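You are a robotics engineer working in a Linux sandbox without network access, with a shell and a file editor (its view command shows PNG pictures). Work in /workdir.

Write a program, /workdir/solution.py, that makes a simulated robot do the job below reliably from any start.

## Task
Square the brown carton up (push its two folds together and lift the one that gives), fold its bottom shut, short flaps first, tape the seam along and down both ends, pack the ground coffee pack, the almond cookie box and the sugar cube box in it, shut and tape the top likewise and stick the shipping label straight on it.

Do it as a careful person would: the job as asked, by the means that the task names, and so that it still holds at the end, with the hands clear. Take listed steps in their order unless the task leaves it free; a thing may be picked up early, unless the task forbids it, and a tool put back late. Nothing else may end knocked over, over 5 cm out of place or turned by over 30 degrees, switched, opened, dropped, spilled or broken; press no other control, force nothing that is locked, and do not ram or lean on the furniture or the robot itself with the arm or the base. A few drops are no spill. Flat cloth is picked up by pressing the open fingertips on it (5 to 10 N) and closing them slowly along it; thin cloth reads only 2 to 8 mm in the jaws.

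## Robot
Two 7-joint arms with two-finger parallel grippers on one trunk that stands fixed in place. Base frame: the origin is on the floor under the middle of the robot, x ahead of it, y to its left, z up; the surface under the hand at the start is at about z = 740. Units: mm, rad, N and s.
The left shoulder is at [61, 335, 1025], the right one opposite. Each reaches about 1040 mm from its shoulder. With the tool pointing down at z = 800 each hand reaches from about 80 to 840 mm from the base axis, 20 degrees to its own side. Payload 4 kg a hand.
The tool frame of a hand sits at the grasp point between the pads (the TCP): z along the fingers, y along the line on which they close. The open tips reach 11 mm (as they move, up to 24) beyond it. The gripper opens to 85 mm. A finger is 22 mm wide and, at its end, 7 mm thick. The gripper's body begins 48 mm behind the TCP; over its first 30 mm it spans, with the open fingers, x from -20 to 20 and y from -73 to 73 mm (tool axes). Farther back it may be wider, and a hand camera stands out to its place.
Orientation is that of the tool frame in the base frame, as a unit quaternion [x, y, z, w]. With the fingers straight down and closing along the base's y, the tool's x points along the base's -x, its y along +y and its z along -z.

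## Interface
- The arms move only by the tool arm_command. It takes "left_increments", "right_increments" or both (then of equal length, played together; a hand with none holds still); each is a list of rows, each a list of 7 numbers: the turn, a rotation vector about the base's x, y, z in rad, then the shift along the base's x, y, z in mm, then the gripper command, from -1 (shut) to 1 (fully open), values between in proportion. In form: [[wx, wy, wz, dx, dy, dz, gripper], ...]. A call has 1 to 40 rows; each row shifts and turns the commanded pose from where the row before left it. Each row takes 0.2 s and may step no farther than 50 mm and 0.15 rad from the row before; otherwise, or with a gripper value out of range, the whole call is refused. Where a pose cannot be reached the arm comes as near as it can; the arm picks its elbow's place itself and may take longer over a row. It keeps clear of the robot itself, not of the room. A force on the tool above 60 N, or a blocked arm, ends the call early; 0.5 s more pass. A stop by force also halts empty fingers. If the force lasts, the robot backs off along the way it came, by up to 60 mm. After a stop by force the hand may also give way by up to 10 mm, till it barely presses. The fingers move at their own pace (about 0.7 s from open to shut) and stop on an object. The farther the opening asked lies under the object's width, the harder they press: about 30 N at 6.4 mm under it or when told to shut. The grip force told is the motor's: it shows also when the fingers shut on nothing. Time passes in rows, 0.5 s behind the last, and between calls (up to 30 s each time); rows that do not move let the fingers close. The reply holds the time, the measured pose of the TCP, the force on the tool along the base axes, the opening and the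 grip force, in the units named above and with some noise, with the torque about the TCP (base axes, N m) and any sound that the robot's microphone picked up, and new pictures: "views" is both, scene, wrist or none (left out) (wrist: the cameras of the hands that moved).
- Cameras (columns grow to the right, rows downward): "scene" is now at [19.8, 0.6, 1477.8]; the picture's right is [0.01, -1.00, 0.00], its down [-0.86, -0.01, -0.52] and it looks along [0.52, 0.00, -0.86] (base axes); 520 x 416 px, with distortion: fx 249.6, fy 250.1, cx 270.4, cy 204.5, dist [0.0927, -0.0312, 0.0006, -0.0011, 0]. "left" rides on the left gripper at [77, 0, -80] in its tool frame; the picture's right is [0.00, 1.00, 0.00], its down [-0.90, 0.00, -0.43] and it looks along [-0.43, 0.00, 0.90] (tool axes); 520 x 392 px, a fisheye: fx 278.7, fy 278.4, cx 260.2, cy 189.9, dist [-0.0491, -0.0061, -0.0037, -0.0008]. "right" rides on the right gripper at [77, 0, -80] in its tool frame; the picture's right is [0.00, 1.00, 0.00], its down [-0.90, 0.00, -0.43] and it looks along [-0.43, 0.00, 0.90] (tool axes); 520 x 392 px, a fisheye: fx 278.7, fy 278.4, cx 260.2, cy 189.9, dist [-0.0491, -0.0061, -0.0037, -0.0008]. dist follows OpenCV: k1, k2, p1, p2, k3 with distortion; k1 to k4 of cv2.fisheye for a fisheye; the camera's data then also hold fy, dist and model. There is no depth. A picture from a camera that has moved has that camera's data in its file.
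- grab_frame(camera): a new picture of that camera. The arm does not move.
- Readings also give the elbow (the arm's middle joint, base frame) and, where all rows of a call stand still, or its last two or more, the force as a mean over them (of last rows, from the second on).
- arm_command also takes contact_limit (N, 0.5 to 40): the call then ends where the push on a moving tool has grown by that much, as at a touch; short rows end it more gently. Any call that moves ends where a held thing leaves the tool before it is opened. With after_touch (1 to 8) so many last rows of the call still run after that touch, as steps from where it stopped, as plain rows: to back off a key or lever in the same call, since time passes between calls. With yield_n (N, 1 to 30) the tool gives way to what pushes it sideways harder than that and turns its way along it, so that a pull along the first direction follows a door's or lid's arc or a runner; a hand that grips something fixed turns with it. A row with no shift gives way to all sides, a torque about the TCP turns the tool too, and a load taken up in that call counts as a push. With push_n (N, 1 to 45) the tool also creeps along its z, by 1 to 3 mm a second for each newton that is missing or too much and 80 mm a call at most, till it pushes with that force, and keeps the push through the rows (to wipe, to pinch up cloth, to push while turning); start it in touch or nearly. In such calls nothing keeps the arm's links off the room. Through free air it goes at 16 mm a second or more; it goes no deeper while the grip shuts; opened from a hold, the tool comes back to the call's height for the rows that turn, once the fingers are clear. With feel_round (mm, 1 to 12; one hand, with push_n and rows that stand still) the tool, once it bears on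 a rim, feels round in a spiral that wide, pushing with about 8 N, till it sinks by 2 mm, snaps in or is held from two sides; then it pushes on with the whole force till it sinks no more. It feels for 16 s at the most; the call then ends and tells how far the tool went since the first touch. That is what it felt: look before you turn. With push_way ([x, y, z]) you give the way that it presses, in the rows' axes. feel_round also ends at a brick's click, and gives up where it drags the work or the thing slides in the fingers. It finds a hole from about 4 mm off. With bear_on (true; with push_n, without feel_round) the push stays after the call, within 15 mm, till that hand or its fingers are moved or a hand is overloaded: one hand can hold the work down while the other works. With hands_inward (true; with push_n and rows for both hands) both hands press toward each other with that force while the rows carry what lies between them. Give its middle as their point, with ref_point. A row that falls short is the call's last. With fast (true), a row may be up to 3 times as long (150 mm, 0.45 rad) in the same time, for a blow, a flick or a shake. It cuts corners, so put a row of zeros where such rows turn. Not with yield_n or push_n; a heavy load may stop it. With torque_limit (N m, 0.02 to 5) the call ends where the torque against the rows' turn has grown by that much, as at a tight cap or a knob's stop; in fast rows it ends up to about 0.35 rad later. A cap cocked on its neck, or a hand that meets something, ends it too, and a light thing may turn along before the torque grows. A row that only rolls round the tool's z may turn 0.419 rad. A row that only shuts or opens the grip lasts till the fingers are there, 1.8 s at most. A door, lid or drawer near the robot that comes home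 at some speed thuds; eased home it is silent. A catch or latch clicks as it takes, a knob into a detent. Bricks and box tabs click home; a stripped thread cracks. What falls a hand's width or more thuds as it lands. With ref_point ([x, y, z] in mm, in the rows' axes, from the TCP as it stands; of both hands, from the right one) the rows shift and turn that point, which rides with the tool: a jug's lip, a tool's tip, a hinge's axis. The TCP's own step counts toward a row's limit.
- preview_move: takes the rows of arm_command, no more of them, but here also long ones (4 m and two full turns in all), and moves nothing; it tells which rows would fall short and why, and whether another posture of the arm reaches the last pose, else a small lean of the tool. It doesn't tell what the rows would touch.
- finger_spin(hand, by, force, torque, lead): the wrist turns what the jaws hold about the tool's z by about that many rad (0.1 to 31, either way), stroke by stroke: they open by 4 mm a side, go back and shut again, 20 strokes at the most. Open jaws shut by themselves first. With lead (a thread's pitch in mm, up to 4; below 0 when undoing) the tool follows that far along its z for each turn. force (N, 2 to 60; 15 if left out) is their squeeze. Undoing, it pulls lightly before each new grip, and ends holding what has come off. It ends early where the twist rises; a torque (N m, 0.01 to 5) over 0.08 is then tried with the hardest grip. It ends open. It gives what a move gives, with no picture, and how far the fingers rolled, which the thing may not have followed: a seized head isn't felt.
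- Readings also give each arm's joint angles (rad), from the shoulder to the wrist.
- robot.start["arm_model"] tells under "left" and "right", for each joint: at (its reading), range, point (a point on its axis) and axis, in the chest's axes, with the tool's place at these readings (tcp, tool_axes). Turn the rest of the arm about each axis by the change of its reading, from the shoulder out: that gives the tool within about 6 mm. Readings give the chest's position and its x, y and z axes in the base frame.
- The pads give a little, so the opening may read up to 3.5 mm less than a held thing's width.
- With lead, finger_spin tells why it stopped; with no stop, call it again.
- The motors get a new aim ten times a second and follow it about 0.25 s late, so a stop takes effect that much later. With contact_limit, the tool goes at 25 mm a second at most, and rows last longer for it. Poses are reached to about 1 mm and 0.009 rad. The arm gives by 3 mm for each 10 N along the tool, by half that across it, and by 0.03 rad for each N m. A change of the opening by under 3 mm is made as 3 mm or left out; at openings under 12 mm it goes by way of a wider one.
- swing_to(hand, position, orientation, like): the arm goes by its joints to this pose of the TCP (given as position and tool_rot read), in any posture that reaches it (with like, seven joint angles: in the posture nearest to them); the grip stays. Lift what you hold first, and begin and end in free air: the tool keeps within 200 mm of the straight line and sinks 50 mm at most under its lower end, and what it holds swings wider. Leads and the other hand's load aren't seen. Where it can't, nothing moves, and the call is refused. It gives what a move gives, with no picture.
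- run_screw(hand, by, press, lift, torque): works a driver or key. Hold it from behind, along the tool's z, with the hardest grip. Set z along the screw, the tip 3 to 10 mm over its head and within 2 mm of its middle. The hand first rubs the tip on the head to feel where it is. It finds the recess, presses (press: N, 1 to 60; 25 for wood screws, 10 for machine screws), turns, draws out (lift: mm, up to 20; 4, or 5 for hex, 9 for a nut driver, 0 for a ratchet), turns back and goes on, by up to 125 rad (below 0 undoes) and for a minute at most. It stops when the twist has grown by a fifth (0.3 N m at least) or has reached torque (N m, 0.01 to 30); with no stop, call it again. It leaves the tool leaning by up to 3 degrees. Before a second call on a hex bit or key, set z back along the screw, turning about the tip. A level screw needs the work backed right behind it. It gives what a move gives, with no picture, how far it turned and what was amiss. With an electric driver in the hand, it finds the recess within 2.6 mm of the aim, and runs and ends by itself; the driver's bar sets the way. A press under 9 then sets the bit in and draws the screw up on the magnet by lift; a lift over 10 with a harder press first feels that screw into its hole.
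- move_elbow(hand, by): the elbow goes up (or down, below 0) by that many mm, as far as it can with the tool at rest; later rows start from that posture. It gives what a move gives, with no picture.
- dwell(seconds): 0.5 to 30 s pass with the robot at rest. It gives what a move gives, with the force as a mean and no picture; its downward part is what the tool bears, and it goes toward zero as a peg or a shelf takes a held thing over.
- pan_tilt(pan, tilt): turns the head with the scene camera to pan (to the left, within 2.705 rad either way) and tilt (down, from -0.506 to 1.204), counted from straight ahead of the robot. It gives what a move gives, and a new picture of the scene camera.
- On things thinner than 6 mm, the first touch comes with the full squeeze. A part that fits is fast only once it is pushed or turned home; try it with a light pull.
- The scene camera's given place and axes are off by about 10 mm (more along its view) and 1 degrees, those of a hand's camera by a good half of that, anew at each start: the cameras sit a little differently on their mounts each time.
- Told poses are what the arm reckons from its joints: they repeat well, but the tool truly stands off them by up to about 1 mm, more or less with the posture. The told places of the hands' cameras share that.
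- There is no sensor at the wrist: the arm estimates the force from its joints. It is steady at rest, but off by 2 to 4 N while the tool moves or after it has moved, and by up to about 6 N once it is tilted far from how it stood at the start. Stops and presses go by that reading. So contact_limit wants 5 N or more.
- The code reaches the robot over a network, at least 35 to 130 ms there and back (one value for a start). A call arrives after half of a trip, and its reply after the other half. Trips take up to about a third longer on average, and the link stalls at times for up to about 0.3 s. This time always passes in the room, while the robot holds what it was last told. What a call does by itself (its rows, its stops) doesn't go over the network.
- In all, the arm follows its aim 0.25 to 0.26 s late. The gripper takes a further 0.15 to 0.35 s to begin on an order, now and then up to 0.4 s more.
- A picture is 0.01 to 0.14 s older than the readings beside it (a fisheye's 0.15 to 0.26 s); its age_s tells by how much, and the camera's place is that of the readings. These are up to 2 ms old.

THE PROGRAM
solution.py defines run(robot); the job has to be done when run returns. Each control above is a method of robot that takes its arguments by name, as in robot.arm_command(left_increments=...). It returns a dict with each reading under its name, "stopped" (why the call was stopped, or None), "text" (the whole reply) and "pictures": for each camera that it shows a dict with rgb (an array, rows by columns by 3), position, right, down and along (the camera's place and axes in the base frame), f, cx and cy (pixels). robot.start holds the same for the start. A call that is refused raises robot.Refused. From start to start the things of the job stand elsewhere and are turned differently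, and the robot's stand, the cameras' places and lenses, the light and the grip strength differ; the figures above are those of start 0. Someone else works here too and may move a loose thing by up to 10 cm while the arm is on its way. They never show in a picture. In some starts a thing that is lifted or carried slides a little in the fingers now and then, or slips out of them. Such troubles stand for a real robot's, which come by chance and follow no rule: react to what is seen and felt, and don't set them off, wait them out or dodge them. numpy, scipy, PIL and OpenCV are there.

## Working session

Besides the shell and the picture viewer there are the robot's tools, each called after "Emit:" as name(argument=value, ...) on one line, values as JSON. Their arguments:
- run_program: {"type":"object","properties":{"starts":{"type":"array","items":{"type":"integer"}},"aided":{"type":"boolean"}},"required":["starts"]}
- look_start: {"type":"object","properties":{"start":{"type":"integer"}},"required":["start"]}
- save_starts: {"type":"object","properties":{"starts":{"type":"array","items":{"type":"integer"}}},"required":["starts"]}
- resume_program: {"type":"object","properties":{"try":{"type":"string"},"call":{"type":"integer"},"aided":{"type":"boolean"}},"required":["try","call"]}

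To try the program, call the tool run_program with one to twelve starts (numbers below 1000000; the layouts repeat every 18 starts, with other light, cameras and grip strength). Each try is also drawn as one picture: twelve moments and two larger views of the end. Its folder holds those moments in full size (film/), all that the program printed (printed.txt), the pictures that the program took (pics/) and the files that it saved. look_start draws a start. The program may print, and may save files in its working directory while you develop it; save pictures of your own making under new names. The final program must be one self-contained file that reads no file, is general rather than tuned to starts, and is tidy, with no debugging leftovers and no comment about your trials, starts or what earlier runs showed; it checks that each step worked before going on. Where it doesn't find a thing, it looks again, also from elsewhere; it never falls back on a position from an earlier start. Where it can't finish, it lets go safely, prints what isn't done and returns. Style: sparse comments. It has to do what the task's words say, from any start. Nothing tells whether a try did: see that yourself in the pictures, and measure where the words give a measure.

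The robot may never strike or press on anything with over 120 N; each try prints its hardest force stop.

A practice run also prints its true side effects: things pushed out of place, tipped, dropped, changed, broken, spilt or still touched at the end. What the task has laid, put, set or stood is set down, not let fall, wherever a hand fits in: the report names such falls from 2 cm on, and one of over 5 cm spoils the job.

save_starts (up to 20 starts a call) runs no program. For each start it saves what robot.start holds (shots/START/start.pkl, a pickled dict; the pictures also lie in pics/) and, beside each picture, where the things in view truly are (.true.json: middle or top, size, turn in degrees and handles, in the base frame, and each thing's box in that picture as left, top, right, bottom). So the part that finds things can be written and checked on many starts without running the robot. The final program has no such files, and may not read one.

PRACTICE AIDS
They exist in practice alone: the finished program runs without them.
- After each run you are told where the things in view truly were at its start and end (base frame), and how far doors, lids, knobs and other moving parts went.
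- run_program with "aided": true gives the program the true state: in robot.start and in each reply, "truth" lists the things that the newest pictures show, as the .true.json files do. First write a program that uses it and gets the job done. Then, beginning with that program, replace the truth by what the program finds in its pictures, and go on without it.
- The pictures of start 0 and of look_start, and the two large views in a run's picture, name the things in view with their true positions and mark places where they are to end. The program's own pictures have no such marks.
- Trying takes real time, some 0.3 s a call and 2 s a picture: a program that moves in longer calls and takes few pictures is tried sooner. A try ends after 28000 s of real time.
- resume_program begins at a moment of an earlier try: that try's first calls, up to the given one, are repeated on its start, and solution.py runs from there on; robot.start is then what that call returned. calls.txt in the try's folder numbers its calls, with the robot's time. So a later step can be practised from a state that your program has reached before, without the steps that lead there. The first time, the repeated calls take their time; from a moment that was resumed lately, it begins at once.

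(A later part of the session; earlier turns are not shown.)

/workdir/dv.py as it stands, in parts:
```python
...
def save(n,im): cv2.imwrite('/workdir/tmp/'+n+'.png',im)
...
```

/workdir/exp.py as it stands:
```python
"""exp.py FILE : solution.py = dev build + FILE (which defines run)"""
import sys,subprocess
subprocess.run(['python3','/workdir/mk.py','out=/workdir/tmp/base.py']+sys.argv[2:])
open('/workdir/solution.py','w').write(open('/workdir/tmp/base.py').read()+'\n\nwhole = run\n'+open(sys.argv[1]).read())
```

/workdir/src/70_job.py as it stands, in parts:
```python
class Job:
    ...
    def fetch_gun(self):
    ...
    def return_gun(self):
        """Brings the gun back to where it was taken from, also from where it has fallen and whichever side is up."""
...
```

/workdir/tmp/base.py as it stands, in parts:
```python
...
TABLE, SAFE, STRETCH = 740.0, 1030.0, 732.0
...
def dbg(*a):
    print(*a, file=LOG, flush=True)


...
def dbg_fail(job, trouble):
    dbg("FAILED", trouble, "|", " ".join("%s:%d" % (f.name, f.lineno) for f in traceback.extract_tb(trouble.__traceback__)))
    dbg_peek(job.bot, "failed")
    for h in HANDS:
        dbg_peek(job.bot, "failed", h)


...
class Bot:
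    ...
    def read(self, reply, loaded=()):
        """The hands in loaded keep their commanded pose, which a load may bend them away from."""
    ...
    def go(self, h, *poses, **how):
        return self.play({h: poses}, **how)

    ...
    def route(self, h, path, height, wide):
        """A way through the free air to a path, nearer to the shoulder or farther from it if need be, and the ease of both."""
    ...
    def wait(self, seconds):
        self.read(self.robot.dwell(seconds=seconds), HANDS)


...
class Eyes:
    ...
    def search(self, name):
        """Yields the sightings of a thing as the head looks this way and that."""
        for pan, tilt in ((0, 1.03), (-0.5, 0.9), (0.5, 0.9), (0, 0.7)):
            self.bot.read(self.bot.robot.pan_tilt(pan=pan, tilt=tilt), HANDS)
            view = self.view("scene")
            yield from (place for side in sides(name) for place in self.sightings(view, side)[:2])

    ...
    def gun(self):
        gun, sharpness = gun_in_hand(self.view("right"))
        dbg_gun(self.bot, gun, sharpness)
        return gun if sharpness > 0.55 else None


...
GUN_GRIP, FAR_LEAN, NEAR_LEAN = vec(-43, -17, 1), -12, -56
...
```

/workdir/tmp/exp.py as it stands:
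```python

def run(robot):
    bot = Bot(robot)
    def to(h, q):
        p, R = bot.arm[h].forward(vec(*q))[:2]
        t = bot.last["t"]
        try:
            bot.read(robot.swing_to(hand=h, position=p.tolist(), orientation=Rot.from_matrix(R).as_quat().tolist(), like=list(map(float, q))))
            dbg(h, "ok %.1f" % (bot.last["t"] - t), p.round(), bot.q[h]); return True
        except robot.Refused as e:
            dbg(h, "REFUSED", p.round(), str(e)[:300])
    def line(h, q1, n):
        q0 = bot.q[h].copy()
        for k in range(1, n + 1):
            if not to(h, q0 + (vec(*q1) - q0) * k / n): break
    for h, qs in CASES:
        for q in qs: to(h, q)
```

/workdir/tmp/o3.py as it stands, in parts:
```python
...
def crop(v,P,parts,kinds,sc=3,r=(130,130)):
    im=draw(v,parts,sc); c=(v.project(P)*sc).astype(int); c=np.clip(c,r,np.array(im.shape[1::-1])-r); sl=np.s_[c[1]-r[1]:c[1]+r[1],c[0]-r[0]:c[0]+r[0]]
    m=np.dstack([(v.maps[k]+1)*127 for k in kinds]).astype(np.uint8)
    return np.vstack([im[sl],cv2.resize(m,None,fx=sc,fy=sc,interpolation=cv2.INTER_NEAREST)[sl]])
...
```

Emit:
run_program(starts=[230,241,252,200,271,55,219,263], aided=true)

```text
start 230: the program ran to its end; ended at 358 s after 185 calls; force stops 0; side effects: none; picture: runs/073_start230/film.png
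truly, at the start (base frame, mm): brown carton middle [429.0, -135.0, 742.0], turned -72.0 degrees; ground coffee pack middle [381.0, 84.0, 760.0], turned 1.0 degrees; brown carton inside top [387.0, -149.0, 813.0], turned -72.0 degrees; almond cookie box middle [442.0, 238.0, 759.0], turned -100.0 degrees; sugar cube box middle [512.0, 117.0, 755.0], turned 173.0 degrees; shipping label middle [668.0, 101.0, 815.0], turned -93.0 degrees; brown carton back top flap middle [555.0, -241.0, 751.0], turned to 0.0 degrees (shut 90.0, open 0.0); brown carton back wall middle [473.0, -268.0, 751.0], turned to 178.0 degrees (shut 90.0, open 0.0); brown carton front top flap middle [511.0, -108.0, 742.0], turned to 0.0 degrees (shut 90.0, open 0.0); brown carton left top flap middle [498.0, -81.0, 748.0], turned to 0.0 degrees (shut 90.0, open 0.0); brown carton left wall middle [420.0, -107.0, 748.0], turned to 2.0 degrees (shut 90.0, open 0.0); brown carton back bottom flap middle [391.0, -295.0, 751.0], turned to 0.0 degrees (shut 90.0, open 0.0); brown carton front bottom flap middle [347.0, -162.0, 742.0], turned to 0.0 degrees (shut 90.0, open 0.0); brown carton left bottom flap middle [341.0, -133.0, 748.0], turned to 0.0 degrees (shut 90.0, open 0.0); label feeder middle [698.0, 99.0, 777.0], turned -93.0 degrees; red tape gun middle [515.0, -456.0, 769.0], turned 1.0 degrees
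truly, at the end (base frame, mm): brown carton middle [469.0, -135.0, 861.0], turned -164.0 degrees; ground coffee pack middle [381.0, 84.0, 760.0], turned 1.0 degrees; brown carton inside top [488.0, -204.0, 906.0], turned -164.0 degrees; almond cookie box middle [442.0, 238.0, 759.0], turned -100.0 degrees; sugar cube box middle [512.0, 117.0, 755.0], turned 173.0 degrees; shipping label middle [668.0, 101.0, 815.0], turned -93.0 degrees; brown carton back bottom flap middle [495.0, -248.0, 934.0], turned to 52.8 degrees (shut 90.0, open 0.0); brown carton back wall middle [503.0, -275.0, 861.0], turned to 92.2 degrees (shut 90.0, open 0.0); brown carton right bottom flap middle [422.0, -224.0, 909.0], turned to 88.5 degrees (shut 90.0, open 0.0); brown carton right wall middle [388.0, -233.0, 861.0], turned to 87.8 degrees (shut 90.0, open 0.0); brown carton front bottom flap middle [476.0, -163.0, 934.0], turned to 52.6 degrees (shut 90.0, open 0.0); brown carton left bottom flap middle [549.0, -186.0, 909.0], turned to 88.5 degrees (shut 90.0, open 0.0); brown carton back top flap middle [503.0, -275.0, 775.0], turned to -0.6 degrees (shut 90.0, open 0.0); red napkin middle [652.0, 371.0, 748.0], its own corners [[622.0, 498.0, 741.0], [691.0, 316.0, 754.0], [669.0, 418.0, 755.0], [780.0, 365.0, 749.0]], 36% lying open; brown carton right top flap middle [388.0, -233.0, 779.0], turned to 0.1 degrees (shut 90.0, open 0.0); brown carton left wall middle [584.0, -178.0, 861.0], turned to 87.8 degrees (shut 90.0, open 0.0)
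truly, parts that move: brown carton back top flap turns from 90 (shut) to 0 (open) degrees: 0 at the start, -0.7 to 2.4 on the way, -0.6 at the end; brown carton back wall turns from 90 (shut) to 0 (open) degrees: 178 at the start, 51.1 to 178 on the way, 92.2 at the end; brown carton front top flap turns from 90 (shut) to 0 (open) degrees: 0 at the start, -0.4 to 1.9 on the way, 1.9 at the end; brown carton left top flap turns from 90 (shut) to 0 (open) degrees: 0 at the start, 0 to 0.8 on the way, 0.8 at the end; brown carton left wall turns from 90 (shut) to 0 (open) degrees: 2 at the start, 2 to 128.9 on the way, 87.8 at the end; brown carton back bottom flap turns from 90 (shut) to 0 (open) degrees: 0 at the start, -47.7 to 90.3 on the way, 52.8 at the end; brown carton front bottom flap turns from 90 (shut) to 0 (open) degrees: 0 at the start, -32.4 to 90.9 on the way, 52.6 at the end; brown carton left bottom flap turns from 90 (shut) to 0 (open) degrees: 0 at the start, 0 to 110.3 on the way, 88.5 at the end
The taping was broken off: test drop.
Stopped: the tape gun isn't to be found. Not done: taping the bottom, turning the carton over, opening the top, packing, folding the top, taping the top, labelling.

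start 241: the program ran to its end; ended at 345 s after 183 calls; force stops 0; side effects: none; picture: runs/073_start241/film.png
truly, at the start (base frame, mm): brown carton middle [422.0, -202.0, 742.0], turned -95.0 degrees; ground coffee pack middle [390.0, 0.0, 760.0], turned 9.0 degrees; brown carton inside top [378.0, -198.0, 813.0], turned -95.0 degrees; almond cookie box middle [277.0, 95.0, 759.0], turned 94.0 degrees; sugar cube box middle [397.0, 121.0, 755.0], turned 80.0 degrees; shipping label middle [540.0, 38.0, 815.0], turned -120.0 degrees; label feeder middle [566.0, 23.0, 777.0], turned -120.0 degrees; red napkin middle [602.0, 271.0, 748.0], its own corners [[572.0, 398.0, 741.0], [641.0, 216.0, 754.0], [619.0, 318.0, 755.0], [730.0, 265.0, 749.0]], 36% lying open; brown carton back top flap middle [496.0, -349.0, 751.0], turned to 0.0 degrees (shut 90.0, open 0.0); brown carton back wall middle [410.0, -341.0, 751.0], turned to 178.0 degrees (shut 90.0, open 0.0); brown carton front top flap middle [508.0, -209.0, 742.0], turned to 0.0 degrees (shut 90.0, open 0.0); brown carton left top flap middle [507.0, -179.0, 748.0], turned to 0.0 degrees (shut 90.0, open 0.0); brown carton left wall middle [425.0, -172.0, 748.0], turned to 2.0 degrees (shut 90.0, open 0.0); brown carton back bottom flap middle [324.0, -334.0, 751.0], turned to 0.0 degrees (shut 90.0, open 0.0); brown carton front bottom flap middle [336.0, -194.0, 742.0], turned to 0.0 degrees (shut 90.0, open 0.0); brown carton left bottom flap middle [342.0, -165.0, 748.0], turned to 0.0 degrees (shut 90.0, open 0.0)
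truly, at the end (base frame, mm): brown carton middle [464.0, -138.0, 861.0], turned -162.0 degrees; ground coffee pack middle [390.0, 0.0, 760.0], turned 9.0 degrees; brown carton inside top [486.0, -207.0, 906.0], turned -162.0 degrees; almond cookie box middle [277.0, 95.0, 759.0], turned 94.0 degrees; sugar cube box middle [397.0, 121.0, 755.0], turned 80.0 degrees; shipping label middle [540.0, 38.0, 815.0], turned -120.0 degrees; brown carton back bottom flap middle [494.0, -250.0, 934.0], turned to 52.8 degrees (shut 90.0, open 0.0); brown carton back wall middle [503.0, -277.0, 861.0], turned to 92.1 degrees (shut 90.0, open 0.0); brown carton right bottom flap middle [421.0, -229.0, 909.0], turned to 88.5 degrees (shut 90.0, open 0.0); brown carton right wall middle [387.0, -238.0, 861.0], turned to 87.9 degrees (shut 90.0, open 0.0); brown carton front bottom flap middle [473.0, -165.0, 934.0], turned to 52.5 degrees (shut 90.0, open 0.0); brown carton left bottom flap middle [546.0, -186.0, 909.0], turned to 88.4 degrees (shut 90.0, open 0.0); red napkin middle [602.0, 271.0, 748.0], its own corners [[572.0, 398.0, 741.0], [641.0, 216.0, 754.0], [619.0, 318.0, 755.0], [730.0, 265.0, 749.0]], 36% lying open; brown carton back top flap middle [503.0, -277.0, 775.0], turned to -0.7 degrees (shut 90.0, open 0.0); brown carton right top flap middle [387.0, -238.0, 779.0], turned to 0.1 degrees (shut 90.0, open 0.0); brown carton left wall middle [581.0, -177.0, 861.0], turned to 87.9 degrees (shut 90.0, open 0.0)
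truly, parts that move: brown carton back top flap turns from 90 (shut) to 0 (open) degrees: 0 at the start, -0.7 to 2.1 on the way, -0.7 at the end; brown carton back wall turns from 90 (shut) to 0 (open) degrees: 178 at the start, 50.8 to 178 on the way, 92.1 at the end; brown carton front top flap turns from 90 (shut) to 0 (open) degrees: 0 at the start, -0.8 to 2.2 on the way, 1.9 at the end; brown carton left top flap turns from 90 (shut) to 0 (open) degrees: 0 at the start, 0 to 0.6 on the way, 0.6 at the end; brown carton left wall turns from 90 (shut) to 0 (open) degrees: 2 at the start, 2 to 129.2 on the way, 87.9 at the end; brown carton back bottom flap turns from 90 (shut) to 0 (open) degrees: 0 at the start, -43.7 to 90.3 on the way, 52.8 at the end; brown carton front bottom flap turns from 90 (shut) to 0 (open) degrees: 0 at the start, -36.5 to 90.9 on the way, 52.5 at the end; brown carton left bottom flap turns from 90 (shut) to 0 (open) degrees: 0 at the start, 0 to 113.6 on the way, 88.4 at the end
The taping was broken off: test drop.
Stopped: the tape gun isn't to be found. Not done: taping the bottom, turning the carton over, opening the top, packing, folding the top, taping the top, labelling.

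start 252: the program ran to its end; ended at 366 s after 181 calls; force stops 0; side effects: none; picture: runs/073_start252/film.png
truly, at the start (base frame, mm): brown carton middle [360.0, -152.0, 742.0], turned -106.0 degrees; ground coffee pack middle [356.0, 32.0, 760.0], turned 5.0 degrees; brown carton inside top [317.0, -140.0, 813.0], turned -106.0 degrees; almond cookie box middle [275.0, 252.0, 759.0], turned -153.0 degrees; sugar cube box middle [463.0, 172.0, 755.0], turned 114.0 degrees; shipping label middle [531.0, 31.0, 815.0], turned -93.0 degrees; label feeder middle [561.0, 29.0, 777.0], turned -93.0 degrees; brown carton front top flap middle [442.0, -177.0, 742.0], turned to 0.0 degrees (shut 90.0, open 0.0); brown carton left top flap middle [447.0, -147.0, 748.0], turned to 0.0 degrees (shut 90.0, open 0.0); brown carton back top flap middle [403.0, -311.0, 751.0], turned to 0.0 degrees (shut 90.0, open 0.0); brown carton left wall middle [368.0, -123.0, 748.0], turned to 2.0 degrees (shut 90.0, open 0.0); brown carton back wall middle [320.0, -287.0, 751.0], turned to 178.0 degrees (shut 90.0, open 0.0); red tape gun middle [456.0, -470.0, 769.0], turned 5.0 degrees; carton leaflet middle [785.0, -183.0, 873.0], turned -91.0 degrees; red napkin middle [552.0, 371.0, 748.0], its own corners [[522.0, 498.0, 741.0], [591.0, 316.0, 754.0], [569.0, 418.0, 755.0], [680.0, 365.0, 749.0]], 36% lying open; brown carton left bottom flap middle [289.0, -100.0, 748.0], turned to 0.0 degrees (shut 90.0, open 0.0)
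truly, at the end (base frame, mm): brown carton middle [470.0, -133.0, 861.0], turned -164.0 degrees; ground coffee pack middle [356.0, 32.0, 760.0], turned 5.0 degrees; brown carton inside top [489.0, -202.0, 906.0], turned -164.0 degrees; almond cookie box middle [275.0, 252.0, 759.0], turned -153.0 degrees; sugar cube box middle [463.0, 172.0, 755.0], turned 114.0 degrees; shipping label middle [531.0, 31.0, 815.0], turned -93.0 degrees; brown carton back bottom flap middle [496.0, -245.0, 934.0], turned to 52.8 degrees (shut 90.0, open 0.0); brown carton back wall middle [504.0, -272.0, 861.0], turned to 92.1 degrees (shut 90.0, open 0.0); brown carton right bottom flap middle [424.0, -222.0, 909.0], turned to 88.5 degrees (shut 90.0, open 0.0); red napkin middle [552.0, 371.0, 748.0], its own corners [[522.0, 498.0, 741.0], [591.0, 316.0, 754.0], [569.0, 418.0, 755.0], [680.0, 365.0, 749.0]], 36% lying open; brown carton right wall middle [389.0, -230.0, 861.0], turned to 87.9 degrees (shut 90.0, open 0.0); brown carton front bottom flap middle [478.0, -160.0, 934.0], turned to 52.5 degrees (shut 90.0, open 0.0); brown carton left bottom flap middle [550.0, -183.0, 909.0], turned to 88.5 degrees (shut 90.0, open 0.0); brown carton back top flap middle [504.0, -272.0, 775.0], turned to -0.3 degrees (shut 90.0, open 0.0); brown carton right top flap middle [389.0, -230.0, 779.0], turned to 0.2 degrees (shut 90.0, open 0.0); brown carton left wall middle [585.0, -175.0, 861.0], turned to 87.9 degrees (shut 90.0, open 0.0)
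truly, parts that move: brown carton front top flap turns from 90 (shut) to 0 (open) degrees: 0 at the start, -0.4 to 1.8 on the way, 1.8 at the end; brown carton left top flap turns from 90 (shut) to 0 (open) degrees: 0 at the start, 0 to 0.1 on the way, 0.1 at the end; brown carton back top flap turns from 90 (shut) to 0 (open) degrees: 0 at the start, -0.5 to 2 on the way, -0.3 at the end; brown carton left wall turns from 90 (shut) to 0 (open) degrees: 2 at the start, 2 to 128.9 on the way, 87.9 at the end; brown carton back wall turns from 90 (shut) to 0 (open) degrees: 178 at the start, 51.1 to 178 on the way, 92.1 at the end; brown carton left bottom flap turns from 90 (shut) to 0 (open) degrees: 0 at the start, 0 to 111.6 on the way, 88.5 at the end; brown carton back bottom flap turns from 90 (shut) to 0 (open) degrees: 0 at the start, -49.1 to 90.3 on the way, 52.8 at the end; brown carton front bottom flap turns from 90 (shut) to 0 (open) degrees: 0 at the start, -31.1 to 90.9 on the way, 52.5 at the end
The taping was broken off: test drop.
Stopped: the tape gun isn't to be found. Not done: taping the bottom, turning the carton over, opening the top, packing, folding the top, taping the top, labelling.

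start 200: the program ran to its end; ended at 276 s after 139 calls; force stops 0; side effects: none; picture: runs/073_start200/film.png
truly, at the start (base frame, mm): brown carton middle [356.0, -51.0, 742.0], turned -92.0 degrees; ground coffee pack middle [312.0, 165.0, 760.0], turned 90.0 degrees; brown carton inside top [311.0, -50.0, 813.0], turned -92.0 degrees; almond cookie box middle [316.0, 297.0, 759.0], turned -21.0 degrees; sugar cube box middle [431.0, 173.0, 755.0], turned -70.0 degrees; shipping label middle [552.0, 194.0, 815.0], turned -81.0 degrees; red napkin middle [552.0, 421.0, 748.0], its own corners [[522.0, 548.0, 741.0], [591.0, 366.0, 754.0], [569.0, 468.0, 755.0], [680.0, 415.0, 749.0]], 36% lying open; label feeder middle [582.0, 199.0, 777.0], turned -81.0 degrees; brown carton left wall middle [357.0, -21.0, 748.0], turned to 2.0 degrees (shut 90.0, open 0.0); brown carton left top flap middle [439.0, -24.0, 748.0], turned to 0.0 degrees (shut 90.0, open 0.0); brown carton front top flap middle [442.0, -54.0, 742.0], turned to 0.0 degrees (shut 90.0, open 0.0); brown carton left bottom flap middle [275.0, -18.0, 748.0], turned to 0.0 degrees (shut 90.0, open 0.0); brown carton front bottom flap middle [270.0, -48.0, 742.0], turned to 0.0 degrees (shut 90.0, open 0.0); brown carton back wall middle [351.0, -191.0, 751.0], turned to 178.0 degrees (shut 90.0, open 0.0); brown carton back top flap middle [437.0, -194.0, 751.0], turned to 0.0 degrees (shut 90.0, open 0.0); brown carton back bottom flap middle [265.0, -188.0, 751.0], turned to 0.0 degrees (shut 90.0, open 0.0)
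truly, at the end (base frame, mm): brown carton middle [415.0, -94.0, 861.0], turned -156.0 degrees; ground coffee pack middle [312.0, 165.0, 760.0], turned 90.0 degrees; brown carton inside top [444.0, -159.0, 906.0], turned -156.0 degrees; almond cookie box middle [316.0, 297.0, 759.0], turned -21.0 degrees; sugar cube box middle [431.0, 173.0, 755.0], turned -70.0 degrees; shipping label middle [552.0, 194.0, 815.0], turned -81.0 degrees; brown carton back bottom flap middle [458.0, -201.0, 934.0], turned to 52.3 degrees (shut 90.0, open 0.0); red napkin middle [552.0, 421.0, 748.0], its own corners [[522.0, 548.0, 741.0], [591.0, 366.0, 754.0], [569.0, 468.0, 755.0], [680.0, 415.0, 749.0]], 36% lying open; brown carton back wall middle [469.0, -227.0, 861.0], turned to 91.8 degrees (shut 90.0, open 0.0); brown carton right bottom flap middle [382.0, -188.0, 909.0], turned to 88.2 degrees (shut 90.0, open 0.0); label feeder middle [582.0, 199.0, 777.0], turned -81.0 degrees; brown carton right wall middle [349.0, -201.0, 861.0], turned to 88.2 degrees (shut 90.0, open 0.0); brown carton back top flap middle [469.0, -226.0, 775.0], turned to 1.3 degrees (shut 90.0, open 0.0); brown carton left bottom flap middle [503.0, -133.0, 909.0], turned to 88.2 degrees (shut 90.0, open 0.0); brown carton front bottom flap middle [427.0, -119.0, 934.0], turned to 52.2 degrees (shut 90.0, open 0.0); brown carton right top flap middle [349.0, -201.0, 779.0], turned to 0.1 degrees (shut 90.0, open 0.0)
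truly, parts that move: brown carton left wall turns from 90 (shut) to 0 (open) degrees: 2 at the start, 2 to 128.9 on the way, 88.2 at the end; brown carton left top flap turns from 90 (shut) to 0 (open) degrees: 0 at the start, 0 to 0.7 on the way, 0.7 at the end; brown carton front top flap turns from 90 (shut) to 0 (open) degrees: 0 at the start, -1.8 to 3 on the way, -0.7 at the end; brown carton left bottom flap turns from 90 (shut) to 0 (open) degrees: 0 at the start, 0 to 100.4 on the way, 88.2 at the end; brown carton front bottom flap turns from 90 (shut) to 0 (open) degrees: 0 at the start, -31 to 90.6 on the way, 52.2 at the end; brown carton back wall turns from 90 (shut) to 0 (open) degrees: 178 at the start, 51.1 to 178 on the way, 91.8 at the end; brown carton back top flap turns from 90 (shut) to 0 (open) degrees: 0 at the start, -0.2 to 3.3 on the way, 1.3 at the end; brown carton back bottom flap turns from 90 (shut) to 0 (open) degrees: 0 at the start, -48.2 to 90.3 on the way, 52.3 at the end
The taping was broken off: test drop.
Stopped: a hand ran into something. Not done: taping the bottom, turning the carton over, opening the top, packing, folding the top, taping the top, labelling.

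start 271: the program ran to its end; ended at 403 s after 205 calls; force stops 0; side effects: none; picture: runs/073_start271/film.png
truly, at the start (base frame, mm): brown carton middle [518.0, -214.0, 742.0], turned -31.0 degrees; ground coffee pack middle [307.0, -26.0, 760.0], turned -1.0 degrees; brown carton inside top [495.0, -252.0, 813.0], turned -31.0 degrees; almond cookie box middle [290.0, 109.0, 759.0], turned -11.0 degrees; sugar cube box middle [431.0, 22.0, 755.0], turned -124.0 degrees; shipping label middle [582.0, 26.0, 815.0], turned -85.0 degrees; red tape gun middle [425.0, -581.0, 769.0], turned 6.0 degrees; brown carton back bottom flap middle [593.0, -361.0, 751.0], turned to 0.0 degrees (shut 90.0, open 0.0); brown carton front bottom flap middle [473.0, -288.0, 742.0], turned to 0.0 degrees (shut 90.0, open 0.0); brown carton back wall middle [638.0, -287.0, 751.0], turned to 178.0 degrees (shut 90.0, open 0.0); brown carton left bottom flap middle [450.0, -269.0, 748.0], turned to 0.0 degrees (shut 90.0, open 0.0); label feeder middle [612.0, 29.0, 777.0], turned -85.0 degrees; brown carton left wall middle [492.0, -199.0, 748.0], turned to 2.0 degrees (shut 90.0, open 0.0); brown carton left top flap middle [535.0, -128.0, 748.0], turned to 0.0 degrees (shut 90.0, open 0.0); brown carton back top flap middle [683.0, -214.0, 751.0], turned to 0.0 degrees (shut 90.0, open 0.0); brown carton front top flap middle [563.0, -141.0, 742.0], turned to 0.0 degrees (shut 90.0, open 0.0)
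truly, at the end (base frame, mm): brown carton middle [463.0, -149.0, 861.0], turned -164.0 degrees; ground coffee pack middle [307.0, -26.0, 760.0], turned -1.0 degrees; brown carton inside top [483.0, -218.0, 906.0], turned -164.0 degrees; almond cookie box middle [290.0, 109.0, 759.0], turned -11.0 degrees; sugar cube box middle [431.0, 22.0, 755.0], turned -124.0 degrees; shipping label middle [582.0, 26.0, 815.0], turned -85.0 degrees; brown carton back bottom flap middle [490.0, -262.0, 934.0], turned to 52.8 degrees (shut 90.0, open 0.0); brown carton back wall middle [498.0, -289.0, 861.0], turned to 92.4 degrees (shut 90.0, open 0.0); brown carton right bottom flap middle [417.0, -239.0, 909.0], turned to 88.6 degrees (shut 90.0, open 0.0); brown carton right wall middle [383.0, -248.0, 861.0], turned to 87.6 degrees (shut 90.0, open 0.0); brown carton front bottom flap middle [471.0, -177.0, 934.0], turned to 52.6 degrees (shut 90.0, open 0.0); brown carton left bottom flap middle [544.0, -199.0, 909.0], turned to 88.6 degrees (shut 90.0, open 0.0); brown carton back top flap middle [498.0, -289.0, 775.0], turned to -0.6 degrees (shut 90.0, open 0.0); red napkin middle [602.0, 271.0, 748.0], its own corners [[572.0, 398.0, 741.0], [641.0, 216.0, 754.0], [619.0, 318.0, 755.0], [730.0, 265.0, 749.0]], 36% lying open; brown carton right top flap middle [383.0, -247.0, 779.0], turned to 0.3 degrees (shut 90.0, open 0.0); brown carton left wall middle [578.0, -191.0, 861.0], turned to 87.6 degrees (shut 90.0, open 0.0)
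truly, parts that move: brown carton back bottom flap turns from 90 (shut) to 0 (open) degrees: 0 at the start, -26.3 to 90.3 on the way, 52.8 at the end; brown carton front bottom flap turns from 90 (shut) to 0 (open) degrees: 0 at the start, -52.3 to 91 on the way, 52.6 at the end; brown carton back wall turns from 90 (shut) to 0 (open) degrees: 178 at the start, 49.1 to 178 on the way, 92.4 at the end; brown carton left bottom flap turns from 90 (shut) to 0 (open) degrees: 0 at the start, 0 to 117.4 on the way, 88.6 at the end; brown carton left wall turns from 90 (shut) to 0 (open) degrees: 2 at the start, 2 to 130.9 on the way, 87.6 at the end; brown carton left top flap turns from 90 (shut) to 0 (open) degrees: 0 at the start, 0 to 1.3 on the way, 1.2 at the end; brown carton back top flap turns from 90 (shut) to 0 (open) degrees: 0 at the start, -0.6 to 2.6 on the way, -0.6 at the end; brown carton front top flap turns from 90 (shut) to 0 (open) degrees: 0 at the start, -0.9 to 1.9 on the way, 1.9 at the end
The taping was broken off: test drop.
Stopped: the tape gun isn't to be found. Not done: taping the bottom, turning the carton over, opening the top, packing, folding the top, taping the top, labelling.

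start 55: the program ran to its end; ended at 423 s after 206 calls; force stops 0; side effects: none; picture: runs/073_start55/film.png
truly, at the start (base frame, mm): brown carton middle [518.0, -214.0, 742.0], turned -31.0 degrees; ground coffee pack middle [307.0, -26.0, 760.0], turned -1.0 degrees; brown carton inside top [495.0, -252.0, 813.0], turned -31.0 degrees; almond cookie box middle [290.0, 109.0, 759.0], turned -11.0 degrees; sugar cube box middle [431.0, 22.0, 755.0], turned -124.0 degrees; shipping label middle [582.0, 26.0, 815.0], turned -85.0 degrees; red tape gun middle [425.0, -581.0, 769.0], turned 6.0 degrees; brown carton back bottom flap middle [593.0, -361.0, 751.0], turned to 0.0 degrees (shut 90.0, open 0.0); brown carton front bottom flap middle [473.0, -288.0, 742.0], turned to 0.0 degrees (shut 90.0, open 0.0); brown carton left bottom flap middle [450.0, -269.0, 748.0], turned to 0.0 degrees (shut 90.0, open 0.0); brown carton back wall middle [638.0, -287.0, 751.0], turned to 178.0 degrees (shut 90.0, open 0.0); label feeder middle [612.0, 29.0, 777.0], turned -85.0 degrees; brown carton left wall middle [492.0, -199.0, 748.0], turned to 2.0 degrees (shut 90.0, open 0.0); brown carton back top flap middle [683.0, -214.0, 751.0], turned to 0.0 degrees (shut 90.0, open 0.0); brown carton left top flap middle [535.0, -128.0, 748.0], turned to 0.0 degrees (shut 90.0, open 0.0); brown carton front top flap middle [563.0, -141.0, 742.0], turned to 0.0 degrees (shut 90.0, open 0.0)
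truly, at the end (base frame, mm): brown carton middle [472.0, -132.0, 861.0], turned -164.0 degrees; ground coffee pack middle [307.0, -26.0, 760.0], turned -1.0 degrees; brown carton inside top [492.0, -201.0, 906.0], turned -164.0 degrees; almond cookie box middle [290.0, 109.0, 759.0], turned -11.0 degrees; sugar cube box middle [431.0, 22.0, 755.0], turned -124.0 degrees; shipping label middle [582.0, 26.0, 815.0], turned -85.0 degrees; brown carton back bottom flap middle [498.0, -244.0, 934.0], turned to 52.9 degrees (shut 90.0, open 0.0); brown carton back wall middle [505.0, -271.0, 861.0], turned to 92.6 degrees (shut 90.0, open 0.0); brown carton right bottom flap middle [425.0, -221.0, 909.0], turned to 88.6 degrees (shut 90.0, open 0.0); brown carton right wall middle [391.0, -230.0, 861.0], turned to 87.4 degrees (shut 90.0, open 0.0); red napkin middle [602.0, 271.0, 748.0], its own corners [[572.0, 398.0, 741.0], [641.0, 216.0, 754.0], [619.0, 318.0, 755.0], [730.0, 265.0, 749.0]], 36% lying open; brown carton front bottom flap middle [480.0, -159.0, 934.0], turned to 52.6 degrees (shut 90.0, open 0.0); brown carton left bottom flap middle [552.0, -182.0, 909.0], turned to 88.6 degrees (shut 90.0, open 0.0); brown carton back top flap middle [505.0, -271.0, 775.0], turned to -0.4 degrees (shut 90.0, open 0.0); brown carton right top flap middle [391.0, -229.0, 779.0], turned to 0.5 degrees (shut 90.0, open 0.0); brown carton left wall middle [587.0, -173.0, 861.0], turned to 87.4 degrees (shut 90.0, open 0.0)
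truly, parts that move: brown carton back bottom flap turns from 90 (shut) to 0 (open) degrees: 0 at the start, -45.5 to 90.3 on the way, 52.9 at the end; brown carton front bottom flap turns from 90 (shut) to 0 (open) degrees: 0 at the start, -36.2 to 90.9 on the way, 52.6 at the end; brown carton left bottom flap turns from 90 (shut) to 0 (open) degrees: 0 at the start, 0 to 111.5 on the way, 88.6 at the end; brown carton back wall turns from 90 (shut) to 0 (open) degrees: 178 at the start, 51.1 to 178 on the way, 92.6 at the end; brown carton left wall turns from 90 (shut) to 0 (open) degrees: 2 at the start, 2 to 128.9 on the way, 87.4 at the end; brown carton back top flap turns from 90 (shut) to 0 (open) degrees: 0 at the start, -0.4 to 2.6 on the way, -0.4 at the end; brown carton left top flap turns from 90 (shut) to 0 (open) degrees: 0 at the start, 0 to 1.4 on the way, 1.4 at the end; brown carton front top flap turns from 90 (shut) to 0 (open) degrees: 0 at the start, -0.8 to 1.7 on the way, 1.7 at the end
The taping was broken off: test drop.
Stopped: the tape gun isn't to be found. Not done: taping the bottom, turning the carton over, opening the top, packing, folding the top, taping the top, labelling.

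start 219: the program ran to its end; ended at 387 s after 205 calls; force stops 0; side effects: none; picture: runs/073_start219/film.png
truly, at the start (base frame, mm): brown carton middle [433.0, -181.0, 742.0], turned -92.0 degrees; ground coffee pack middle [281.0, -91.0, 760.0], turned -88.0 degrees; brown carton inside top [389.0, -179.0, 813.0], turned -92.0 degrees; almond cookie box middle [325.0, 45.0, 759.0], turned 88.0 degrees; sugar cube box middle [475.0, -22.0, 755.0], turned 176.0 degrees; shipping label middle [567.0, 22.0, 815.0], turned -91.0 degrees; label feeder middle [597.0, 22.0, 777.0], turned -91.0 degrees; brown carton back wall middle [429.0, -321.0, 751.0], turned to 178.0 degrees (shut 90.0, open 0.0); brown carton back top flap middle [516.0, -323.0, 751.0], turned to 0.0 degrees (shut 90.0, open 0.0); brown carton back bottom flap middle [343.0, -318.0, 751.0], turned to 0.0 degrees (shut 90.0, open 0.0); red napkin middle [602.0, 271.0, 748.0], its own corners [[572.0, 398.0, 741.0], [641.0, 216.0, 754.0], [619.0, 318.0, 755.0], [730.0, 265.0, 749.0]], 36% lying open; brown carton front top flap middle [520.0, -183.0, 742.0], turned to 0.0 degrees (shut 90.0, open 0.0); brown carton left wall middle [434.0, -151.0, 748.0], turned to 2.0 degrees (shut 90.0, open 0.0); brown carton left top flap middle [516.0, -153.0, 748.0], turned to 0.0 degrees (shut 90.0, open 0.0); brown carton front bottom flap middle [347.0, -178.0, 742.0], turned to 0.0 degrees (shut 90.0, open 0.0); brown carton left bottom flap middle [352.0, -148.0, 748.0], turned to 0.0 degrees (shut 90.0, open 0.0)
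truly, at the end (base frame, mm): brown carton middle [465.0, -138.0, 861.0], turned -164.0 degrees; ground coffee pack middle [440.0, 120.0, 760.0], turned -70.0 degrees; brown carton inside top [485.0, -207.0, 906.0], turned -164.0 degrees; almond cookie box middle [325.0, 45.0, 759.0], turned 88.0 degrees; sugar cube box middle [341.0, 179.0, 755.0], turned 111.0 degrees; shipping label middle [567.0, 22.0, 815.0], turned -91.0 degrees; brown carton back bottom flap middle [491.0, -250.0, 934.0], turned to 52.8 degrees (shut 90.0, open 0.0); brown carton back wall middle [499.0, -278.0, 861.0], turned to 92.5 degrees (shut 90.0, open 0.0); brown carton right bottom flap middle [419.0, -227.0, 909.0], turned to 88.6 degrees (shut 90.0, open 0.0); brown carton right wall middle [384.0, -236.0, 861.0], turned to 87.5 degrees (shut 90.0, open 0.0); brown carton front bottom flap middle [473.0, -165.0, 934.0], turned to 52.6 degrees (shut 90.0, open 0.0); brown carton left bottom flap middle [545.0, -188.0, 909.0], turned to 88.6 degrees (shut 90.0, open 0.0); red napkin middle [602.0, 271.0, 748.0], its own corners [[572.0, 398.0, 741.0], [641.0, 216.0, 754.0], [619.0, 318.0, 755.0], [730.0, 265.0, 749.0]], 36% lying open; brown carton back top flap middle [499.0, -278.0, 775.0], turned to -0.7 degrees (shut 90.0, open 0.0); brown carton right top flap middle [384.0, -236.0, 779.0], turned to 0.1 degrees (shut 90.0, open 0.0); brown carton left wall middle [580.0, -180.0, 861.0], turned to 87.5 degrees (shut 90.0, open 0.0)
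truly, parts that move: brown carton back wall turns from 90 (shut) to 0 (open) degrees: 178 at the start, 51.2 to 178 on the way, 92.5 at the end; brown carton back top flap turns from 90 (shut) to 0 (open) degrees: 0 at the start, -0.7 to 1.8 on the way, -0.7 at the end; brown carton back bottom flap turns from 90 (shut) to 0 (open) degrees: 0 at the start, -41 to 90.3 on the way, 52.8 at the end; brown carton front top flap turns from 90 (shut) to 0 (open) degrees: 0 at the start, -0.3 to 1.6 on the way, 1.6 at the end; brown carton left wall turns from 90 (shut) to 0 (open) degrees: 2 at the start, 2 to 128.8 on the way, 87.5 at the end; brown carton left top flap turns from 90 (shut) to 0 (open) degrees: 0 at the start, 0 to 0.3 on the way, 0.3 at the end; brown carton front bottom flap turns from 90 (shut) to 0 (open) degrees: 0 at the start, -39.7 to 90.9 on the way, 52.6 at the end; brown carton left bottom flap turns from 90 (shut) to 0 (open) degrees: 0 at the start, 0 to 113.1 on the way, 88.6 at the end
The taping was broken off: test drop.
Stopped: the tape gun isn't to be found. Not done: taping the bottom, turning the carton over, opening the top, packing, folding the top, taping the top, labelling.

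start 263: the program ran to its end; ended at 418 s after 202 calls; force stops 0; side effects: none; picture: runs/073_start263/film.png
truly, at the start (base frame, mm): brown carton middle [574.0, -126.0, 742.0], turned -91.0 degrees; ground coffee pack middle [442.0, 37.0, 760.0], turned -107.0 degrees; brown carton inside top [530.0, -125.0, 813.0], turned -91.0 degrees; almond cookie box middle [538.0, 149.0, 759.0], turned -180.0 degrees; sugar cube box middle [579.0, 28.0, 755.0], turned -16.0 degrees; shipping label middle [697.0, 100.0, 815.0], turned -104.0 degrees; brown carton back bottom flap middle [485.0, -264.0, 751.0], turned to 0.0 degrees (shut 90.0, open 0.0); brown carton back wall middle [571.0, -266.0, 751.0], turned to 178.0 degrees (shut 90.0, open 0.0); brown carton front bottom flap middle [488.0, -124.0, 742.0], turned to 0.0 degrees (shut 90.0, open 0.0); red napkin middle [702.0, 321.0, 748.0], its own corners [[672.0, 448.0, 741.0], [741.0, 266.0, 754.0], [719.0, 368.0, 755.0], [830.0, 315.0, 749.0]], 36% lying open; label feeder middle [726.0, 92.0, 777.0], turned -104.0 degrees; brown carton left bottom flap middle [492.0, -94.0, 748.0], turned to 0.0 degrees (shut 90.0, open 0.0); brown carton back top flap middle [658.0, -268.0, 751.0], turned to 0.0 degrees (shut 90.0, open 0.0); brown carton left wall middle [575.0, -96.0, 748.0], turned to 2.0 degrees (shut 90.0, open 0.0); red tape gun middle [512.0, -536.0, 769.0], turned 5.0 degrees; brown carton front top flap middle [660.0, -128.0, 742.0], turned to 0.0 degrees (shut 90.0, open 0.0)
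truly, at the end (base frame, mm): brown carton middle [464.0, -145.0, 861.0], turned -165.0 degrees; ground coffee pack middle [442.0, 37.0, 760.0], turned -107.0 degrees; brown carton inside top [483.0, -214.0, 906.0], turned -165.0 degrees; almond cookie box middle [538.0, 149.0, 759.0], turned -180.0 degrees; sugar cube box middle [579.0, 28.0, 755.0], turned -16.0 degrees; shipping label middle [697.0, 100.0, 815.0], turned -104.0 degrees; brown carton back bottom flap middle [487.0, -250.0, 912.0], turned to 90.2 degrees (shut 90.0, open 0.0); brown carton right bottom flap middle [417.0, -234.0, 908.0], turned to 89.9 degrees (shut 90.0, open 0.0); brown carton front bottom flap middle [474.0, -179.0, 912.0], turned to 90.3 degrees (shut 90.0, open 0.0); brown carton left bottom flap middle [544.0, -195.0, 908.0], turned to 89.9 degrees (shut 90.0, open 0.0); brown carton right wall middle [382.0, -242.0, 861.0], turned to 87.4 degrees (shut 90.0, open 0.0); brown carton back wall middle [497.0, -284.0, 861.0], turned to 92.6 degrees (shut 90.0, open 0.0); brown carton left wall middle [579.0, -187.0, 861.0], turned to 87.4 degrees (shut 90.0, open 0.0); brown carton right top flap middle [382.0, -241.0, 779.0], turned to 0.2 degrees (shut 90.0, open 0.0); brown carton front top flap middle [464.0, -145.0, 775.0], turned to 0.8 degrees (shut 90.0, open 0.0); label feeder middle [726.0, 92.0, 777.0], turned -104.0 degrees
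truly, parts that move: brown carton back bottom flap turns from 90 (shut) to 0 (open) degrees: 0 at the start, -32.8 to 90.3 on the way, 90.2 at the end; brown carton back wall turns from 90 (shut) to 0 (open) degrees: 178 at the start, 51.2 to 178 on the way, 92.6 at the end; brown carton front bottom flap turns from 90 (shut) to 0 (open) degrees: 0 at the start, -45.8 to 90.9 on the way, 90.3 at the end; brown carton left bottom flap turns from 90 (shut) to 0 (open) degrees: 0 at the start, 0 to 113.7 on the way, 89.9 at the end; brown carton back top flap turns from 90 (shut) to 0 (open) degrees: 0 at the start, -0.2 to 3.2 on the way, 1.4 at the end; brown carton left wall turns from 90 (shut) to 0 (open) degrees: 2 at the start, 2 to 128.8 on the way, 87.4 at the end; brown carton front top flap turns from 90 (shut) to 0 (open) degrees: 0 at the start, -2 to 2.1 on the way, 0.8 at the end; brown carton right bottom flap turns from 90 (shut) to 0 (open) degrees: -0 at the start, -0 to 110.4 on the way, 89.9 at the end
The taping was broken off: test drop.
```

```bash
cd /workdir; python3 - <<'E'
import glob,json,re
for d in sorted(glob.glob('runs/073_*')):
    log=open(d+'/log.txt').read()
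    drop=re.search(r'DROP at (\d)',log); n=int(re.search(r'#(\d+)',log[drop.end():])[1])
    g=[(j['call'],j['truth']['red tape gun']) for j in map(json.loads,open(d+'/seen.jsonl')) if 'red tape gun' in j['truth'] and j['call']>=n]
    print(d[9:],'k',drop[1],'call',n,[(c,t['centre'],t['yaw'],t['tilt']) for c,t in g[:1]+g[-1:]], 'thud' in log[drop.end():], 'REFOLD' in log)
E
python3 - <<'E'
import glob
from PIL import Image
ims=[Image.open(sorted(glob.glob(d+'/pics/*scene.png'))[-4 if '200' not in d and '263' not in d else -1]).convert('RGB').crop((160,0,500,260)).resize((476,364)) for d in sorted(glob.glob('/workdir/runs/073_*'))]
m=Image.new('RGB',(476*4,364*2))
for i,im in enumerate(ims): m.paste(im,((i%4)*476,(i//4)*364))
m.save('/workdir/tmp/m.png')
E
```

```text
start200 k 2 call 123 [] True False
start219 k 2 call 143 [(172, [856.0, -91.0, 789.0], -154.0, 90), (192, [856.0, -91.0, 789.0], -154.0, 90)] True False
start230 k 2 call 115 [(116, [775.0, -116.0, 813.0], -170.0, 90), (181, [775.0, -116.0, 813.0], -170.0, 90)] True False
start241 k 2 call 122 [(151, [803.0, -44.0, 789.0], -128.0, 90), (166, [803.0, -44.0, 789.0], -128.0, 90)] True False
start252 k 2 call 118 [(145, [784.0, -22.0, 789.0], -112.0, 90), (168, [784.0, -22.0, 789.0], -112.0, 90)] True False
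start263 k 2 call 110 [(111, [759.0, -71.0, 769.0], -161.0, 0), (198, [524.0, -537.0, 769.0], 5.0, 0)] True False
start271 k 2 call 119 [(138, [775.0, -133.0, 818.0], -170.0, 90), (201, [775.0, -133.0, 818.0], -170.0, 90)] False False
start55 k 2 call 114 [(133, [785.0, -121.0, 819.0], -163.0, 90), (198, [785.0, -121.0, 819.0], -163.0, 90)] True False
```

View /workdir/tmp/m.png

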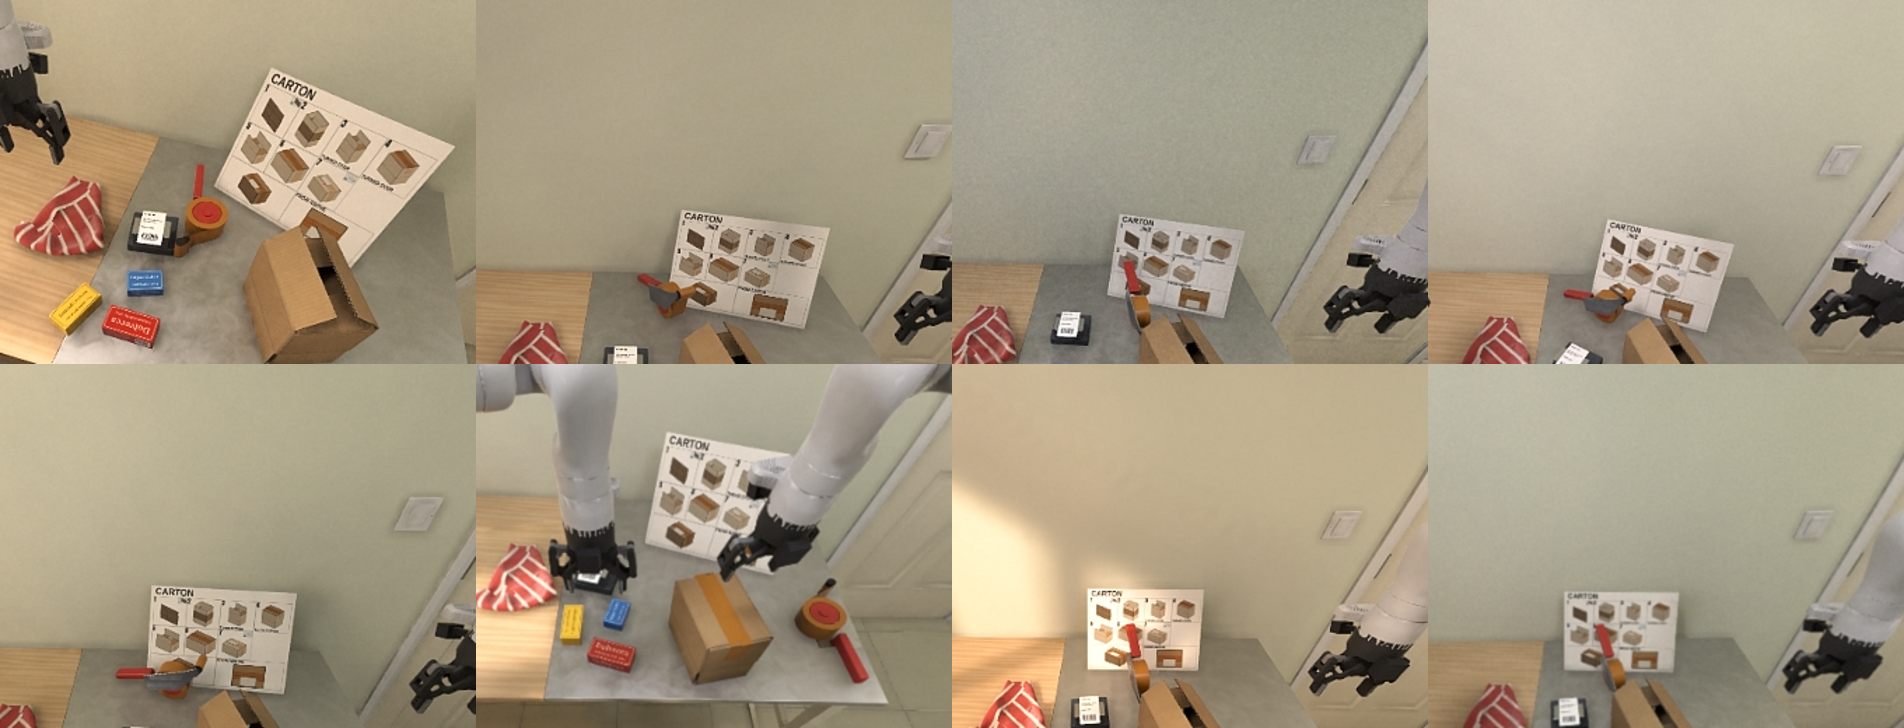

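```bash
cd /workdir; grep "== 4" runs/073_*/log.txt | cut -c6-80; grep -v "^        q" runs/073_start200/log.txt | sed 's/|l [^|]*//' | cut -c1-200 | tail -12; cat > tmp/g6.py <<'E'
def drops(self, rim):
    bot, top = self.bot, rim + 4
    for frac in FRACS:
        self.fetch_gun()
        course = self.gun.course(self.box, top, FAR_LEAN)
        _, way = bot.route("right", course, SAFE, 0)
        rows = bot.rows({"right": way + course[:1]}, 49, 0.149)["right"]
        n = int(frac * len(rows))
        bot.go("right", *[(p, R, 0 if k < n else 50) for k, (p, R, _) in enumerate(rows[:n + 4])], step=49.9, turn=0.1499, settle=4, strict=False)
        dbg("   DROP", frac, np.round(bot.p["right"]))
        bot.wait(2)
        t0 = bot.last["t"]
        try:
            self.return_gun()
            ok = "ok"
        except Trouble as t:
            ok = str(t); dbg_fail(self, t)
        print(frac, ok, round(bot.last["t"] - t0))
        if ok != "ok":
            return
Job.tape = drops
run = whole
E
cat > tmp/gs.py <<'E'
import sys,json,re,glob
for d in sorted(glob.glob('runs/%s_*'%sys.argv[1])):
    seen=[(j['call'],j['truth']['red tape gun']) for j in map(json.loads,open(d+'/seen.jsonl')) if 'red tape gun' in j['truth']]
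    log=open(d+'/log.txt').read()
    for m in re.finditer(r'DROP (.*)',log):
        n=int(re.search(r'#(\d+)',log[m.end():])[1])
        g=[t for c,t in seen if c>=n][:1]
        print(d[5:],m[1],'call',n,[(t['centre'],t['yaw'],t['tilt']) for t in g])
    print(*re.findall('FAILED.*',log))
E
(echo "FRACS = [0.1, 0.25, 0.4, 0.55, 0.7, 0.85]"; cat tmp/g6.py) > tmp/g7.py; python3 exp.py tmp/g7.py resume=073_start230:4 until=5
```

```text
073_start200/log.txt:== 4 taping the bottom  call 113 t=238 box 448 -154 25
073_start219/log.txt:== 4 taping the bottom  call 133 t=265 box 483 -216 15
073_start230/log.txt:== 4 taping the bottom  call 105 t=217 box 488 -211 16
073_start241/log.txt:== 4 taping the bottom  call 112 t=227 box 489 -212 17
073_start252/log.txt:== 4 taping the bottom  call 108 t=238 box 484 -209 16
073_start263/log.txt:== 4 taping the bottom  call 100 t=213 box 484 -222 16
073_start271/log.txt:== 4 taping the bottom  call 106 t=224 box 485 -225 16
073_start55/log.txt:== 4 taping the bottom  call 104 t=226 box 492 -208 15.
   T failed c=410,-96,870 yaw=-156.0 tilt=90 bb=82 bw=92 fb=84 ft=-1 lb=90 lt=1 lw=88 rb=89 rt=0 rw=88
   T failed c=410,-96,870 yaw=-156.0 tilt=90 bb=81 bw=92 fb=84 ft=-2 lb=90 lt=1 lw=88 rb=89 rt=0 rw=88
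   T failed c=411,-96,869 yaw=-156.0 tilt=90 bb=81 bt=2 bw=92 fb=84 ft=-1 lb=89 lw=88 rb=89 rt=0 rw=88
#132 let_go:2260 t=264 |r 439,-188,1062 F2,-2,2 w0
#133 let_go:2260 t=265 |r 438,-187,1089 F1,0,-4 w0
   posture left 0.06 -> 0.33 [-1.01  0.61 -1.5   1.55  0.61  1.55 -0.5 ]
#134 let_go:2263 t=266 |r 438,-187,1089 F1,0,-4 w0
#135 let_go:2263 t=271 |r 438,-186,1090 F-2,0,-2 w0
#136 let_go:2263 t=272 |r 438,-186,1090 F-2,0,-1 w0
#137 let_go:2263 t=275 |r 445,-500,1061 F-1,-0,1 w85
#138 let_go:2263 t=276 |r 445,-501,1060 F-2,-1,0 w85
   T end c=415,-94,861 yaw=-156.0 tilt=90 bb=52 bt=1 bw=92 fb=52 lb=88 rb=88 rt=0 rw=88
resume at call 105
2288 lines
```

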